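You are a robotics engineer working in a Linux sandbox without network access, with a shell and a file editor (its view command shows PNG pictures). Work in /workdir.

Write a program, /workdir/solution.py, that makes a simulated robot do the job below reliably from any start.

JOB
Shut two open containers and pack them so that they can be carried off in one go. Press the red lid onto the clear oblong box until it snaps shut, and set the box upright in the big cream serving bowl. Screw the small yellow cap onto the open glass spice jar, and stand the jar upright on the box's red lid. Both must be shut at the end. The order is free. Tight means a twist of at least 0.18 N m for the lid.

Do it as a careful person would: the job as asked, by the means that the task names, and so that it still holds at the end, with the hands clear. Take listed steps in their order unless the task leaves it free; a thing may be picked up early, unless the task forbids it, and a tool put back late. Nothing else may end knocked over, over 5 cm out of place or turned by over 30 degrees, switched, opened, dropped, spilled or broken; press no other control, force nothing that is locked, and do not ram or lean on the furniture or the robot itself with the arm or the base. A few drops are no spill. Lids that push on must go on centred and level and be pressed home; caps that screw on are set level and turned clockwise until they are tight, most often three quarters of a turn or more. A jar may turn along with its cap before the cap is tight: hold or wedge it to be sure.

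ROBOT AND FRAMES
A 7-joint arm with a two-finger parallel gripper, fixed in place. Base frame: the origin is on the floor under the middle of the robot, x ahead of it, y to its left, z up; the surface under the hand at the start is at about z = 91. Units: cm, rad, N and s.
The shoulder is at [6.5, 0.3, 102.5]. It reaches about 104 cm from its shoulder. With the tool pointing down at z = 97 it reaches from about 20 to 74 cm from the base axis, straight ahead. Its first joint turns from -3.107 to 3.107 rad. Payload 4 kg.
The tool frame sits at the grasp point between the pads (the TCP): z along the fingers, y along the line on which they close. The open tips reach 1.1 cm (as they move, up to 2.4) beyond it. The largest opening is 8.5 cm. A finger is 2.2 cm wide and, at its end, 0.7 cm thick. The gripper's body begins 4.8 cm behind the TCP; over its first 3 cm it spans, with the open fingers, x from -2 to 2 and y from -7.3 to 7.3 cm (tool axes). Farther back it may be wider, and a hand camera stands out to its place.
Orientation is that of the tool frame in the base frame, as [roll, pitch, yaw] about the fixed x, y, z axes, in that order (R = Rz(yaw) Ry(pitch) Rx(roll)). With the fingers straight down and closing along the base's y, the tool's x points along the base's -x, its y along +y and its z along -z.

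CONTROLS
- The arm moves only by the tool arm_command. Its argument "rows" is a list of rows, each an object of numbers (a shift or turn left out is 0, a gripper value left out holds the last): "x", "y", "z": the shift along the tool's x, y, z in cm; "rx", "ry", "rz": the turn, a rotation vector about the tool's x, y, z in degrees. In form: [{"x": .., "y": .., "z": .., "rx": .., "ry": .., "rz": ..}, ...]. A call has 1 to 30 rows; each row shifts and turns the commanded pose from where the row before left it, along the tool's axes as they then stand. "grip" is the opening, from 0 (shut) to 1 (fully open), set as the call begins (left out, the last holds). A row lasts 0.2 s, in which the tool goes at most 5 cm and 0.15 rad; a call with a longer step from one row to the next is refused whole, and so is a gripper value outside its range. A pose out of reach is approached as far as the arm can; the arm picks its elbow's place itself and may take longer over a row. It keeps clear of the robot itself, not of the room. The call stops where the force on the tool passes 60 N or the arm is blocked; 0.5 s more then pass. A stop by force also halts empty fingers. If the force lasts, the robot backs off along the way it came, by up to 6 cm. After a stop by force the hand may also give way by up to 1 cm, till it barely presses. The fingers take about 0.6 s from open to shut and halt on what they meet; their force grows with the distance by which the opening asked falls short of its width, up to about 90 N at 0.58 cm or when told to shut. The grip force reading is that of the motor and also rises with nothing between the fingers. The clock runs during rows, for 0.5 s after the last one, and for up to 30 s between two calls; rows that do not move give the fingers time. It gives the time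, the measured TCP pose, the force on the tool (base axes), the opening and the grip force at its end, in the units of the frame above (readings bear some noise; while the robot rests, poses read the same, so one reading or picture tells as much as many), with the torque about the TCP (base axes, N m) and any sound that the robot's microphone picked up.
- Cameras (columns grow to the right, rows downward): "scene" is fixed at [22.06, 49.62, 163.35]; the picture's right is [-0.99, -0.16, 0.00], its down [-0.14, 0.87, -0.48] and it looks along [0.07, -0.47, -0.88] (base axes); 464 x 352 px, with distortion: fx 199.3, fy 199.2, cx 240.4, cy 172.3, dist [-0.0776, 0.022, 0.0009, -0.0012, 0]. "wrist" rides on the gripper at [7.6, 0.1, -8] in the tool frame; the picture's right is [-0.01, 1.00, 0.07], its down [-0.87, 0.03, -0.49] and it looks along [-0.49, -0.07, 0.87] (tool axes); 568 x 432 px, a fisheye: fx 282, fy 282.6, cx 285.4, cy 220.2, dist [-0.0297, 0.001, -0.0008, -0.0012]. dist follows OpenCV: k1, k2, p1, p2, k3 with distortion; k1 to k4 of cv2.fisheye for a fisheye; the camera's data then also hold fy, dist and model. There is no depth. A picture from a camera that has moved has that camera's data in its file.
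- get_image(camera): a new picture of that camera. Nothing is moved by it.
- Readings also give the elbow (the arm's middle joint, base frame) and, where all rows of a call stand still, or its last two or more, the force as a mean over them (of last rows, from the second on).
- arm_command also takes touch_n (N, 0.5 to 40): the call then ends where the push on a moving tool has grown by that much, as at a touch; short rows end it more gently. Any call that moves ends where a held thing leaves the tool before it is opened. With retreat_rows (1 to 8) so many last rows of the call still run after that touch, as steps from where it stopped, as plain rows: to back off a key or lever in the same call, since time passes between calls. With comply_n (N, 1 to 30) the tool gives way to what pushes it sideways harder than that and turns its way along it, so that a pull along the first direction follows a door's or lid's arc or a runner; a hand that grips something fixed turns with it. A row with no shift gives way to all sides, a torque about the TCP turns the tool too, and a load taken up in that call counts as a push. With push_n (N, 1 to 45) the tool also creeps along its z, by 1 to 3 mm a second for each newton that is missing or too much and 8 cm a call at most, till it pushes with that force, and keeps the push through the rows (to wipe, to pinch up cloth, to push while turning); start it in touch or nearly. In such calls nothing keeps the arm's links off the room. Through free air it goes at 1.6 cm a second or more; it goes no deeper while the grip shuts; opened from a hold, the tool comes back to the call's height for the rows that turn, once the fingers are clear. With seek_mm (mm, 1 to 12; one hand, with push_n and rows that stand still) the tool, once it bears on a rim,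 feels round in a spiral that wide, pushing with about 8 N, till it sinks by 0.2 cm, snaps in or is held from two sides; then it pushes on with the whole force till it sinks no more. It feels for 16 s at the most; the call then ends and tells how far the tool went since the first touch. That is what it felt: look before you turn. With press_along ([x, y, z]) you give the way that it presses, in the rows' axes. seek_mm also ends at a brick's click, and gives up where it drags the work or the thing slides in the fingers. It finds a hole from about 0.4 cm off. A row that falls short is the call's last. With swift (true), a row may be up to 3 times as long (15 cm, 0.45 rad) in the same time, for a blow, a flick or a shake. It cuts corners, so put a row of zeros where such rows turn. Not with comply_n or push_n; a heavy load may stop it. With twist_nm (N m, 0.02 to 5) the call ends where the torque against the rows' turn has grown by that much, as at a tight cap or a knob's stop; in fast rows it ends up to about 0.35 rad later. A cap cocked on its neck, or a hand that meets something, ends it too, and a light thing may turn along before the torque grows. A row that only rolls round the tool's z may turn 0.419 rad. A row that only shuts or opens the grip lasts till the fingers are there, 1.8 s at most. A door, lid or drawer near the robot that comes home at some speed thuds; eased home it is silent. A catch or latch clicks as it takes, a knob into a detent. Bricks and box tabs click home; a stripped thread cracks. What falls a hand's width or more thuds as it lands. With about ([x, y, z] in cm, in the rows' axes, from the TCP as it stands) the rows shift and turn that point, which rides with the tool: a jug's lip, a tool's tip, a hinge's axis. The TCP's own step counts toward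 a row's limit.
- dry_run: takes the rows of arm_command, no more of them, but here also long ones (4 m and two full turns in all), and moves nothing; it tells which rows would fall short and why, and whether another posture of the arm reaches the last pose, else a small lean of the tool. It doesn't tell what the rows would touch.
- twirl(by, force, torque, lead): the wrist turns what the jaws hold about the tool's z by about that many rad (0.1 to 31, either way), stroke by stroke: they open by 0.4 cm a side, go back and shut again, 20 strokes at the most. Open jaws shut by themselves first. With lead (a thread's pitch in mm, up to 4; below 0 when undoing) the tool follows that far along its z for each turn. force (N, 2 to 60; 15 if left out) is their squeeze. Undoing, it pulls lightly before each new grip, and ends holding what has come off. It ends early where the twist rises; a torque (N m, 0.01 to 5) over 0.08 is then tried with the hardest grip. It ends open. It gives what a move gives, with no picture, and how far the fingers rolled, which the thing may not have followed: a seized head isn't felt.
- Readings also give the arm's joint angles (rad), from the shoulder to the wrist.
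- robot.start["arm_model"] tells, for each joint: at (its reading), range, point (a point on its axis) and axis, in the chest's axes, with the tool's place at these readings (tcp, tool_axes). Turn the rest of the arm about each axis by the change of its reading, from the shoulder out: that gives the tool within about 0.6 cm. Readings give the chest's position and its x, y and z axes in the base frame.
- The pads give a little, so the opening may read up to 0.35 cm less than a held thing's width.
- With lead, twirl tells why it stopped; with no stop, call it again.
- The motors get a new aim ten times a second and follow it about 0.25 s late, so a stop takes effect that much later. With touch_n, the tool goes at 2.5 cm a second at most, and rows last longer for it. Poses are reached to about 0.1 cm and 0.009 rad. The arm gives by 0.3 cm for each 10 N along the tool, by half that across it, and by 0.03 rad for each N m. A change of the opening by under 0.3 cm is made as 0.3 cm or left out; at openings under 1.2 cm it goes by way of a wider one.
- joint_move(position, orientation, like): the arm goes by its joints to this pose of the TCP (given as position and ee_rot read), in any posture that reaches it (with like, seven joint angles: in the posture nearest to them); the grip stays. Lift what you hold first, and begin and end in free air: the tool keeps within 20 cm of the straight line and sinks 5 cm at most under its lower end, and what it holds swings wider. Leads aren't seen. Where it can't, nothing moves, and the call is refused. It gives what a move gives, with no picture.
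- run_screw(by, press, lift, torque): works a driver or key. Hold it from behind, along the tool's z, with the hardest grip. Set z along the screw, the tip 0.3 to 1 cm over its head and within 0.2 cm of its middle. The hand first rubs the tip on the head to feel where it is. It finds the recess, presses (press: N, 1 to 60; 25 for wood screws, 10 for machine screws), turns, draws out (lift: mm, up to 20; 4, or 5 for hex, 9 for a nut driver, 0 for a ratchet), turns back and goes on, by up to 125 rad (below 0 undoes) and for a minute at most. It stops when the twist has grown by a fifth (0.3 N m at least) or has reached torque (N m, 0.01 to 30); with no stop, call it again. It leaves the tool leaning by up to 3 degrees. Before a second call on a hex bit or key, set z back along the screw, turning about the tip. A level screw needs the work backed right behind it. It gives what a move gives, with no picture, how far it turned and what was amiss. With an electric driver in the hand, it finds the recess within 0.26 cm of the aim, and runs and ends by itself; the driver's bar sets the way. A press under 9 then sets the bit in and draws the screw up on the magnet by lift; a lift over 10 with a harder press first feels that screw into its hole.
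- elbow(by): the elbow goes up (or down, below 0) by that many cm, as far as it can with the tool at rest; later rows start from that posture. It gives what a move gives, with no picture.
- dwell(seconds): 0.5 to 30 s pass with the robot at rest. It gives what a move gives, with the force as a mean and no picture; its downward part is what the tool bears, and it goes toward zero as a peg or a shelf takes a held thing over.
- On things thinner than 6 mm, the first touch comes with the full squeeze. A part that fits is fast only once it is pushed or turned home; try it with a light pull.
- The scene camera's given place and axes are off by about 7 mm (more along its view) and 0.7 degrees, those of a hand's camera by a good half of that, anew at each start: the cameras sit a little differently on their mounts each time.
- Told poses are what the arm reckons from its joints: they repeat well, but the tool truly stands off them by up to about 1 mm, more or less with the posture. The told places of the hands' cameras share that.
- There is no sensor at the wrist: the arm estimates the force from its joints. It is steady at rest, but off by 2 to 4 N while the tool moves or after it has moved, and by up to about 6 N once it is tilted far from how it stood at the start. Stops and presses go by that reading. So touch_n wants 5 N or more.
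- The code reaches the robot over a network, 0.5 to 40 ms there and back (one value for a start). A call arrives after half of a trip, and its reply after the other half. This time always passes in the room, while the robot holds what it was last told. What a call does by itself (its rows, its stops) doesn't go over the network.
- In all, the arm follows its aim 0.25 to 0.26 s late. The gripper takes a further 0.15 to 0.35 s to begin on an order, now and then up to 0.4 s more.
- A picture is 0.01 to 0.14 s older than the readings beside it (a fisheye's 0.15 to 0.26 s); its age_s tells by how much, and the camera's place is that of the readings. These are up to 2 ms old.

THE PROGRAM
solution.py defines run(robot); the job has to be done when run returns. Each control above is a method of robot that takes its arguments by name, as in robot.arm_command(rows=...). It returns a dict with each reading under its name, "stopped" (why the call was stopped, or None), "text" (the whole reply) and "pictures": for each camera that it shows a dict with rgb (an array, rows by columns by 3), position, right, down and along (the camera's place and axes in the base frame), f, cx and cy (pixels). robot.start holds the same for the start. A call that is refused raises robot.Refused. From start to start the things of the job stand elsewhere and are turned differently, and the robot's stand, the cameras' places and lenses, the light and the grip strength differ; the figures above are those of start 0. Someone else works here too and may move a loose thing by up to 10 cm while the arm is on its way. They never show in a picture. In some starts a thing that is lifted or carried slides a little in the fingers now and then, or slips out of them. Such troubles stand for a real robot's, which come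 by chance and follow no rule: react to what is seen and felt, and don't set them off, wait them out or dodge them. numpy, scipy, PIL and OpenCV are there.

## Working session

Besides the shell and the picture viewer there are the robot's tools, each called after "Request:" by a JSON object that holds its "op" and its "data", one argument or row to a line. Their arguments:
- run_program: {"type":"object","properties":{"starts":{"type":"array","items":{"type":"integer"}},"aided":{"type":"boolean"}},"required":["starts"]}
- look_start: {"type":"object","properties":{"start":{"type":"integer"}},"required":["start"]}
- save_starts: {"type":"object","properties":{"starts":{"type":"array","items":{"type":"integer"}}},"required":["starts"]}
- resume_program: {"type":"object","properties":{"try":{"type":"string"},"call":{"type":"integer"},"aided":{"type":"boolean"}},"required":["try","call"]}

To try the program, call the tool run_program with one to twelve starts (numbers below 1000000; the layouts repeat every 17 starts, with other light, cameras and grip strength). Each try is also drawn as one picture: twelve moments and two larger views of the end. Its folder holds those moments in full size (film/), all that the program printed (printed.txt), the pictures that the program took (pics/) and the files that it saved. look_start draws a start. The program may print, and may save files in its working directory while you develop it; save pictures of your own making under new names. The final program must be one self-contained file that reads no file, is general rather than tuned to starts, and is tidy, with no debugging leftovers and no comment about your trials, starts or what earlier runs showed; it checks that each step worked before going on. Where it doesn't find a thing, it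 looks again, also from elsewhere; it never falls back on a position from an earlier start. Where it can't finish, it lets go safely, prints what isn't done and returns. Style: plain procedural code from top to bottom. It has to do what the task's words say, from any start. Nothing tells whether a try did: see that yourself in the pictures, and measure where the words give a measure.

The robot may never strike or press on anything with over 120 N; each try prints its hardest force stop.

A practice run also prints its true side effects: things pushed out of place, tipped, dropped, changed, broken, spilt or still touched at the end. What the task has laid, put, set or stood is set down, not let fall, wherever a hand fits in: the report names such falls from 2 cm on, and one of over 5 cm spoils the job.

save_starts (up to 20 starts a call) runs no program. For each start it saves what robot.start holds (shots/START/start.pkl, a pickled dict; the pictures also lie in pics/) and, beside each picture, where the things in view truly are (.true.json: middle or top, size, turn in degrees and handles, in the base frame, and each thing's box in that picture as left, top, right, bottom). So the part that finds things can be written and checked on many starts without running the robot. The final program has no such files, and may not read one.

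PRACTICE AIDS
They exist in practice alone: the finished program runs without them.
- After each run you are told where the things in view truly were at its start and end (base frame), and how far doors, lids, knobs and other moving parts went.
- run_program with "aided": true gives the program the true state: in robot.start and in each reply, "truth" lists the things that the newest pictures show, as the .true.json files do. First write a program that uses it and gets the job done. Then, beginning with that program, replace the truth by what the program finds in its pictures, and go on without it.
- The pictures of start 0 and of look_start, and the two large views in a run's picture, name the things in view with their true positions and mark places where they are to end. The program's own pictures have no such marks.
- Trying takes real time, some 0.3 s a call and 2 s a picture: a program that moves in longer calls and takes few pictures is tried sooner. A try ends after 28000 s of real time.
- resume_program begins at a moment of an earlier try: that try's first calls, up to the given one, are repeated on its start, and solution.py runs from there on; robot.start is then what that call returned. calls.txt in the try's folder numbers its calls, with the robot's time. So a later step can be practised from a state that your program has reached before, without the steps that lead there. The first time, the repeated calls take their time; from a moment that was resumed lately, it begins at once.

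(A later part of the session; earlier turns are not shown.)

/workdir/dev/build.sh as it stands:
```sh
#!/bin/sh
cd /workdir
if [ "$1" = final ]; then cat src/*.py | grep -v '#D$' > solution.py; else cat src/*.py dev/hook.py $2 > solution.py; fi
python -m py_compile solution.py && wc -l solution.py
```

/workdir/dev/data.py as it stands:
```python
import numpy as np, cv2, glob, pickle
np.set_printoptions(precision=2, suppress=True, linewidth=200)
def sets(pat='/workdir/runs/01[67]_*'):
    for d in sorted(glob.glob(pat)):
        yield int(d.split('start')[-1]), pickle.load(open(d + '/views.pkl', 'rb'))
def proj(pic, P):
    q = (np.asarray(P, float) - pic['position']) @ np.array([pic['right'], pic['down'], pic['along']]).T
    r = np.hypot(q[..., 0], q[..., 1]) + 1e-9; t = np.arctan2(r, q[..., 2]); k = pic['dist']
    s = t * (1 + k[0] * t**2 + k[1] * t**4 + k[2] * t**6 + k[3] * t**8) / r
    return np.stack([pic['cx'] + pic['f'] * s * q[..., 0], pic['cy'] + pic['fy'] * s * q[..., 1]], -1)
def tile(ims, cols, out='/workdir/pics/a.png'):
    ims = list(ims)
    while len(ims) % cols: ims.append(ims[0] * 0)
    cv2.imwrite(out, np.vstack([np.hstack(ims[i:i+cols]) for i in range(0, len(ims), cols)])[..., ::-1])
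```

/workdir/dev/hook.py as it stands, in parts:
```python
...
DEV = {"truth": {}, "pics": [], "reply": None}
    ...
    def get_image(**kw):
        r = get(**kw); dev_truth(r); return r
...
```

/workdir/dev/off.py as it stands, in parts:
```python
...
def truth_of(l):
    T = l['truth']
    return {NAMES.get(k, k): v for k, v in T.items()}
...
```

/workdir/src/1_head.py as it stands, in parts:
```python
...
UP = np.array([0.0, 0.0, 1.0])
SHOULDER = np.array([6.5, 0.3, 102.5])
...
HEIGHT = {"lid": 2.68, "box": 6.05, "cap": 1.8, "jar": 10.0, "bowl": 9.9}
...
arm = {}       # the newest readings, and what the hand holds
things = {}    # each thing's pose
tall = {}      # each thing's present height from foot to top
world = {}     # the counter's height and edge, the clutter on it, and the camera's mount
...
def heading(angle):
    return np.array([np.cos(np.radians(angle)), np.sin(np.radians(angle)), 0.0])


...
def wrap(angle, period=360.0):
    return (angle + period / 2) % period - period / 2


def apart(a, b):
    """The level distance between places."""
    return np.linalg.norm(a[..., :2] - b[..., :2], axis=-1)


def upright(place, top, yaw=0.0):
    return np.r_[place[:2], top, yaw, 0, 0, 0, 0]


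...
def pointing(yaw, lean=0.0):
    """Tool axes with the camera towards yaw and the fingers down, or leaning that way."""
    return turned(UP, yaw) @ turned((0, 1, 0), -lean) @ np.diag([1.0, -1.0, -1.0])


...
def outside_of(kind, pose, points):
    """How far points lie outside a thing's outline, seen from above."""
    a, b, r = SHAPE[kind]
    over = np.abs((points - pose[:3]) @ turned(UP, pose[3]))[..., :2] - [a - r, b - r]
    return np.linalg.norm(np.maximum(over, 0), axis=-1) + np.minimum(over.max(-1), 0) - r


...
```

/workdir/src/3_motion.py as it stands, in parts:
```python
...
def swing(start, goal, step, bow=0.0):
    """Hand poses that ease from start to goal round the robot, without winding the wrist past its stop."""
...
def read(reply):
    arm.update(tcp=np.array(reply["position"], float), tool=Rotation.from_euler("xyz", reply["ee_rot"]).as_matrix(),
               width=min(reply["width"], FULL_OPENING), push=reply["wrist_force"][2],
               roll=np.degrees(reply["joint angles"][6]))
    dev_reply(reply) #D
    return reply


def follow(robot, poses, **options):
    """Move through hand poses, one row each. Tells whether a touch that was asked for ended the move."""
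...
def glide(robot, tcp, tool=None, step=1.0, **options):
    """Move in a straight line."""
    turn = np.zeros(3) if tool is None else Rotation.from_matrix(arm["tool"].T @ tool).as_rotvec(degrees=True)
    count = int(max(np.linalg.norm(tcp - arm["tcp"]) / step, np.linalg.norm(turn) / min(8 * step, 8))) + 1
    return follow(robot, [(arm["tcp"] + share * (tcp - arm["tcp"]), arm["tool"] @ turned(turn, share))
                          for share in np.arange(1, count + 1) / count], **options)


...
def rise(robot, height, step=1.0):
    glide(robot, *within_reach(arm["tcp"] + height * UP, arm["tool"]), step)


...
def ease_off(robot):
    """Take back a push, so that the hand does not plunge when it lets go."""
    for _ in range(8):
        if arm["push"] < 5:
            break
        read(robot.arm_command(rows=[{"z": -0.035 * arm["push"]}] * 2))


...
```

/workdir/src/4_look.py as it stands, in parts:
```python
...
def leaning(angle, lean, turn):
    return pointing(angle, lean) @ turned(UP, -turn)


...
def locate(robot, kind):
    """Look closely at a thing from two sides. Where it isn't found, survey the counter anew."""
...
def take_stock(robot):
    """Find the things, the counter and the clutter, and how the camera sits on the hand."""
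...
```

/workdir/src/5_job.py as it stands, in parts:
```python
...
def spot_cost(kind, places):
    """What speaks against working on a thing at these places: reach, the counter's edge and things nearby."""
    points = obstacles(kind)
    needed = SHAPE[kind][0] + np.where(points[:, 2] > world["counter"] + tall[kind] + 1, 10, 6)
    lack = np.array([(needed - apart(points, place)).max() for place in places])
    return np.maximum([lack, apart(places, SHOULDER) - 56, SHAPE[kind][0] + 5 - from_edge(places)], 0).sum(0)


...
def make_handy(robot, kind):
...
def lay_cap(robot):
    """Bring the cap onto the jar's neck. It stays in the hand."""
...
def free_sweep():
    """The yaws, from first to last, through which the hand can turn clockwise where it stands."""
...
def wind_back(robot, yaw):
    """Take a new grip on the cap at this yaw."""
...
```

```bash
cd /workdir
cat > dev/x8.py <<'EOF'

def dev_run(robot):
    arm.update(held=None); tall.update(HEIGHT)
    world.update(counter=91.0, mount=np.zeros(6), clutter=np.zeros((0, 3)))
    read(robot.start)
    T = DEV["truth"]
    rel = lambda: int(wrap(T["cap"]["yaw"] - T["jar"]["yaw"]))
    if robot.start["t"] < 1:
        take_stock(robot)
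        if spot_cost("jar", things["jar"][None, :3])[0] > 2: make_handy(robot, "jar")
        locate(robot, "cap")
        lay_cap(robot)
        yaws = free_sweep()
        for k in range(int(np.ceil(400 / (yaws[0] - yaws[-1])))):
            wind_back(robot, yaws[0])
            read(robot.arm_command(rows=[{"rz": 10.0}] * (len(yaws) - 1), push_n=35 if k else 18))
        ease_off(robot)
        rise(robot, 7.5, 1)
        place = np.array(T["box"]["centre"])
        follow(robot, swing((arm["tcp"], arm["tool"]), (np.r_[place[:2], arm["tcp"][2]], pointing(0)), 2))
        glide(robot, arm["tcp"] - 6.6 * UP)
        print("RES in box at t", DEV["reply"]["t"], rel(), file=DEV["out"])
    arm["held"] = "cap"
    robot.get_image(camera="wrist")
    z = arm["tcp"][2]
    for name, lean, push, goal in (("air", 6, 0, (0, 0.3)), ("flat", 0, 55, (0, 0)), ("drag", 6, 55, (0, -1.0)), ("wall", 6, 55, (0, 2.6)), ("corner", 6, 55, (2.2, 2.2)), ("air", 6, 0, (0, 0.3))):
        yaw = wrap(T["box"]["yaw"], 180); box = np.array(T["box"]["centre"]); y0 = T["box"]["yaw"]
        h, d = heading(yaw), heading(yaw - 90)
        start = np.r_[box[:2], z] + (3.0 * h if name == "corner" else 0.95 * h)
        ease_off(robot); glide(robot, np.r_[arm["tcp"][:2], z])
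        lyaw = yaw + 45 * (name == "corner")
        follow(robot, swing((arm["tcp"], arm["tool"]), (start, leaning(lyaw, lean, 60 - 45 * (name == "corner"))), 1))
        if push:
            read(robot.arm_command(rows=[{}] * 10, push_n=45, press_along=(-UP @ arm["tool"]).tolist()))
            for _ in range(3): read(robot.arm_command(rows=[{"z": 0.02 * (push - arm["push"])}] * 2))
        M, F = [], []
        for k in range(12):
            step = (goal[0] * h + goal[1] * d) * (0.17 if k < 4 else 0.04) / 2 @ arm["tool"]
            r = read(robot.arm_command(rows=[dict(x=step[0], y=step[1], z=step[2], rz=5.0)] * 2))
            M.append(-np.array(r["moment"]) @ arm["tool"][:, 2]); F.append(np.array(r["wrist_force"]) @ np.c_[h, d, UP])
            if r["stopped"]: print("RES", r["stopped"], file=DEV["out"]); break
        print("RES", name, "M %.2f" % np.mean(M[4:]), np.array(M[1::2]), "F", np.mean(F[4:], axis=0).round(0), "rel", rel(), "tilt", T["jar"]["tilt"], "jar", ((np.array(T["jar"]["centre"]) - T["box"]["centre"]) @ np.c_[h, d]), "box", (np.array(T["box"]["centre"]) - box) @ np.c_[h, d], T["box"]["yaw"] - y0, T["box"]["tilt"], file=DEV["out"])
    DEV["log"].truncate(0)
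EOF
dev/build.sh dev dev/x8.py
```

```text
1319 solution.py
```

Request:
{"op": "run_program", "data": {
  "starts": [3,4],
  "aided": true
}}

```text
start 3: the program ran to its end; ended at 355 s after 214 calls; force stops 0; side effects: cumin jar/cap is still touched; picture: runs/042_start3/film.png
truly, at the start (base frame, cm): food box middle [49.3, 12.6, 94.7], turned 85.0 degrees; serving bowl top [54.2, -21.2, 92.5], turned 88.0 degrees; cumin jar middle [70.7, 9.2, 96.7], turned 56.0 degrees; lid middle [49.5, 34.3, 93.5], turned -120.0 degrees; lid middle [49.8, -3.1, 92.6], turned -42.0 degrees; pepper mill head middle [64.7, 22.6, 106.0], turned to 0.0 degrees (shut 0.0, open 360.0); pepper mill middle [64.7, 22.6, 97.6], turned -32.0 degrees; serving bowl middle [54.2, -21.2, 96.7], turned 88.0 degrees; salt shaker middle [72.7, 17.5, 96.1], turned -38.0 degrees
truly, at the end (base frame, cm): food box middle [48.9, 14.8, 94.7], turned 58.0 degrees; serving bowl top [54.3, -21.3, 92.5], turned 88.0 degrees; cumin jar middle [49.7, 16.0, 97.7], turned -56.0 degrees; lid middle [49.5, 34.3, 93.5], turned -120.0 degrees; lid middle [49.8, 15.6, 102.2], turned -3.0 degrees; pepper mill head middle [64.7, 22.6, 106.0], turned to 0.0 degrees (shut 0.0, open 360.0); pepper mill middle [64.7, 22.6, 97.6], turned -32.0 degrees; salt shaker middle [72.7, 17.5, 96.1], turned -38.0 degrees; potato masher middle [68.0, 44.8, 94.7], turned 119.0 degrees; serving bowl middle [54.3, -21.3, 96.7], turned 88.0 degrees; fork middle [78.7, 42.7, 92.7], turned 96.0 degrees
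truly, parts that move: pepper mill head turns from 0 (shut) to 360 (open) degrees: 0 at the start, 0 to 0 on the way, 0 at the end; kitchen scale tare button slides from 0 (shut) to 2 (open) mm: -0 at the start, -0 to -0 on the way, -0 at the end; citrus press lever turns from 143 (shut) to 0 (open) degrees: -0 at the start, -0 to -0 on the way, -0 at the end
RES in box at t 228.9 53
RES air M 0.05 [ 0.01  0.03  0.06  0.14  0.05 -0.03] F [ 0.  0. -2.] rel 52 tilt 6 jar [1.55 0.47] box [0. 0.] 0.0 0
RES flat M 0.23 [0.31 0.26 0.24 0.17 0.21 0.21] F [-5. -2. 52.] rel 52 tilt 0 jar [0.85 0.53] box [ 0.1  -0.01] 0.0 0
RES drag M 0.29 [0.24 0.26 0.31 0.21 0.36 0.33] F [-2.  6. 49.] rel 52 tilt 5 jar [1.53 0.27] box [0. 0.] 0.0 0
RES wall M 0.29 [0.08 0.26 0.26 0.37 0.35 0.25] F [  2. -11.  52.] rel 52 tilt 7 jar [2.17 1.82] box [0.13 0.39] -4.0 0
RES corner M 0.24 [0.05 0.16 0.2  0.26 0.2  0.29] F [-0. -6. 52.] rel 53 tilt 8 jar [3.92 3.02] box [ 1.85 -1.1 ] -23.0 0
RES air M 0.05 [-0.03 -0.05  0.09  0.06  0.02  0.03] F [ 1. -1. -1.] rel 53 tilt 6 jar [1.44 0.04] box [0. 0.] 0.0 0

end t 354.7 pictures 22 cpu 14

start 4: the program ran to its end; ended at 353 s after 211 calls; force stops 0; side effects: cumin jar is still touched; cumin jar/cap is still touched; picture: runs/042_start4/film.png
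truly, at the start (base frame, cm): food box middle [60.2, -2.5, 93.8], turned 91.0 degrees; serving bowl top [47.6, -40.4, 91.6], turned 175.0 degrees; cumin jar middle [70.2, -5.9, 95.8], turned 1.0 degrees; lid middle [42.7, 30.0, 92.6], turned -102.0 degrees; pepper mill head middle [66.2, 19.4, 105.1], turned to 0.0 degrees (shut 0.0, open 360.0); pepper mill middle [66.2, 19.4, 96.7], turned -122.0 degrees
truly, at the end (base frame, cm): food box middle [59.0, -0.1, 93.8], turned 42.0 degrees; serving bowl top [47.6, -40.4, 91.6], turned 175.0 degrees; cumin jar middle [60.5, 1.8, 100.5], turned -63.0 degrees; lid middle [42.7, 30.0, 92.6], turned -102.0 degrees; lid middle [60.4, 1.3, 104.9], turned -138.0 degrees; salt shaker middle [72.0, 10.1, 95.2], turned -100.0 degrees; pepper mill head middle [66.2, 19.4, 105.1], turned to 0.0 degrees (shut 0.0, open 360.0); pepper mill middle [66.2, 19.4, 96.7], turned -122.0 degrees; peeled avocado half middle [87.7, -18.2, 92.7]; potato masher middle [70.3, 37.7, 93.8], turned 114.0 degrees; citrus press lever middle [94.7, -7.6, 103.8], turned to -0.0 degrees (shut 143.0, open 0.0); peeled avocado half middle [84.7, -25.0, 92.7]; peeled avocado half middle [89.0, -22.0, 94.8]; fork middle [81.0, 30.7, 91.9], turned 91.0 degrees; citrus press middle [99.8, 4.1, 95.8], turned -114.0 degrees; avocado chunk middle [89.1, -26.3, 93.4]
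truly, parts that move: pepper mill head turns from 0 (shut) to 360 (open) degrees: 0 at the start, 0 to 0 on the way, 0 at the end; citrus press lever turns from 143 (shut) to 0 (open) degrees: -0 at the start, -0 to -0 on the way, -0 at the end
RES in box at t 222.8 -75
RES air M -0.00 [-0.03 -0.05 -0.04  0.05  0.05 -0.01] F [ 1. -1. -1.] rel -75 tilt 5 jar [1.59 0.43] box [0. 0.] 0.0 0
RES flat M 0.27 [0.17 0.29 0.33 0.15 0.22 0.31] F [ 3. -1. 50.] rel -74 tilt 0 jar [ 1.41 -0.38] box [ 0.  -0.1] 0.0 0
RES drag M 0.28 [-0.07  0.17  0.22  0.21  0.41  0.14] F [ 2.  1. 45.] rel -75 tilt 2 jar [ 1.62 -0.87] box [0. 0.] 0.0 0
RES wall M 0.37 [-0.05  0.23  0.28  0.44  0.3   0.38] F [11. -8. 54.] rel -75 tilt 7 jar [2.47 1.74] box [-0.01  0.5 ] -2.0 0
RES corner M 0.40 [0.21 0.19 0.34 0.48 0.36 0.5 ] F [ 9. -6. 49.] rel -75 tilt 6 jar [3.07 3.95] box [ 3.79 -0.87] -47.0 0
RES air M 0.02 [ 0.03  0.13  0.02  0.05 -0.03 -0.06] F [-1.  2. -1.] rel -75 tilt 6 jar [ 2.39 -0.41] box [-0.94  1.04] 0.0 0

end t 353.2 pictures 22 cpu 13
```

```bash
cd /workdir
python - <<'EOF'
exec(open('/workdir/dev/off.py').read())
import glob
for d in sorted(glob.glob('/workdir/runs/01[67]*'), key=lambda d:int(d.split('start')[1])%17):
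    L=pickle.load(open(d+'/views.pkl','rb')); T={}
    for l in L[:8]: T.update(truth_of(l))
    s=int(d.split('start')[1]); o="%2d"%(s%17)
    for k in ('lid','box','jar','cap','bowl'):
        c=np.array(T[k]['centre']); o+="  %s %3.0f,%3.0f r%2.0f"%(k,c[0],c[1],apart(c,SHOULDER))+(" y%3.0f"%(T[k]['yaw']%180) if k=='box' else "")
    o+="  mill-box %.0f salt-box %.0f jar-box %.0f"%tuple(outside_of('box',upright(np.array(T['box']['centre']),97,T['box']['yaw']),np.array(T[k]['centre'])) for k in ('pepper mill','salt shaker','jar'))
    print(o, T['cap']['tilt'])
EOF
```

```text
 0  lid  50, 41 r59  box  71,  6 r65 y 99  jar  50, 13 r46  cap  47, -0 r41  bowl  58,-27 r58  mill-box 12 salt-box 5 jar-box 16 0
 1  lid  49, 19 r46  box  47, -1 r40 y132  jar  73,-30 r73  cap  46,-17 r43  bowl  49,-36 r56  mill-box 24 salt-box 13 jar-box 31 0
 2  lid  48, 35 r54  box  53,  7 r47 y 91  jar  66, -6 r60  cap  42, -2 r36  bowl  54,-27 r55  mill-box 6 salt-box 10 jar-box 11 0
 3  lid  50, 34 r55  box  49, 13 r45 y 85  jar  71,  9 r65  cap  50, -3 r43  bowl  54,-21 r52  mill-box 12 salt-box 19 jar-box 17 0
 4  lid  43, 30 r47  box  60, -2 r54 y 91  jar  70, -6 r64  cap  51,-14 r47  bowl  48,-40 r58  mill-box 14 salt-box 10 jar-box 6 0
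 5  lid  51, 26 r51  box  55,  6 r49 y 35  jar  65,-15 r60  cap  54, -9 r48  bowl  50,-36 r57  mill-box 10 salt-box 8 jar-box 19 0
 6  lid  60, 26 r59  box  60, -1 r54 y 87  jar  47,  8 r41  cap  48,-12 r44  bowl  56,-30 r58  mill-box 19 salt-box 12 jar-box 9 0
 7  lid  47, 23 r46  box  44,  3 r38 y 88  jar  78, -8 r72  cap  45,-13 r41  bowl  47,-36 r55  mill-box 20 salt-box 18 jar-box 30 0
 8  lid  55, 25 r55  box  55,  5 r49 y122  jar  73, -4 r67  cap  46, -6 r41  bowl  54,-29 r56  mill-box 17 salt-box 20 jar-box 12 0
 9  lid  48, 19 r45  box  47,  2 r40 y171  jar  60, -8 r54  cap  49,-20 r47  bowl  47,-49 r64  mill-box 13 salt-box 20 jar-box 9 0
10  lid  54, 18 r50  box  65,-11 r59 y175  jar  50, -4 r44  cap  49,-18 r46  bowl  58,-37 r64  mill-box 14 salt-box 7 jar-box 8 0
11  lid  58, 33 r61  box  54, 12 r49 y 17  jar  78, -8 r72  cap  56, -6 r49  bowl  60,-32 r62  mill-box 8 salt-box 18 jar-box 25 0
12  lid  61, 20 r58  box  55,  0 r49 y 23  jar  73,-16 r68  cap  50,-13 r46  bowl  51,-44 r63  mill-box 12 salt-box 19 jar-box 18 0
13  lid  62, 22 r59  box  63,  1 r57 y167  jar  50, -1 r43  cap  58,-14 r54  bowl  55,-31 r57  mill-box 11 salt-box 6 jar-box 5 0
14  lid  56, 22 r54  box  49,  3 r43 y 76  jar  67,-21 r64  cap  53,-14 r48  bowl  49,-49 r65  mill-box 11 salt-box 16 jar-box 23 0
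15  lid  50, 34 r55  box  51,  9 r45 y 19  jar  80, -6 r73  cap  50,-13 r46  bowl  53,-31 r56  mill-box 10 salt-box 10 jar-box 25 0
16  lid  53, 28 r54  box  72,  4 r66 y149  jar  72,-23 r69  cap  48, -1 r41  bowl  50,-24 r50  mill-box 12 salt-box 9 jar-box 21 0
```

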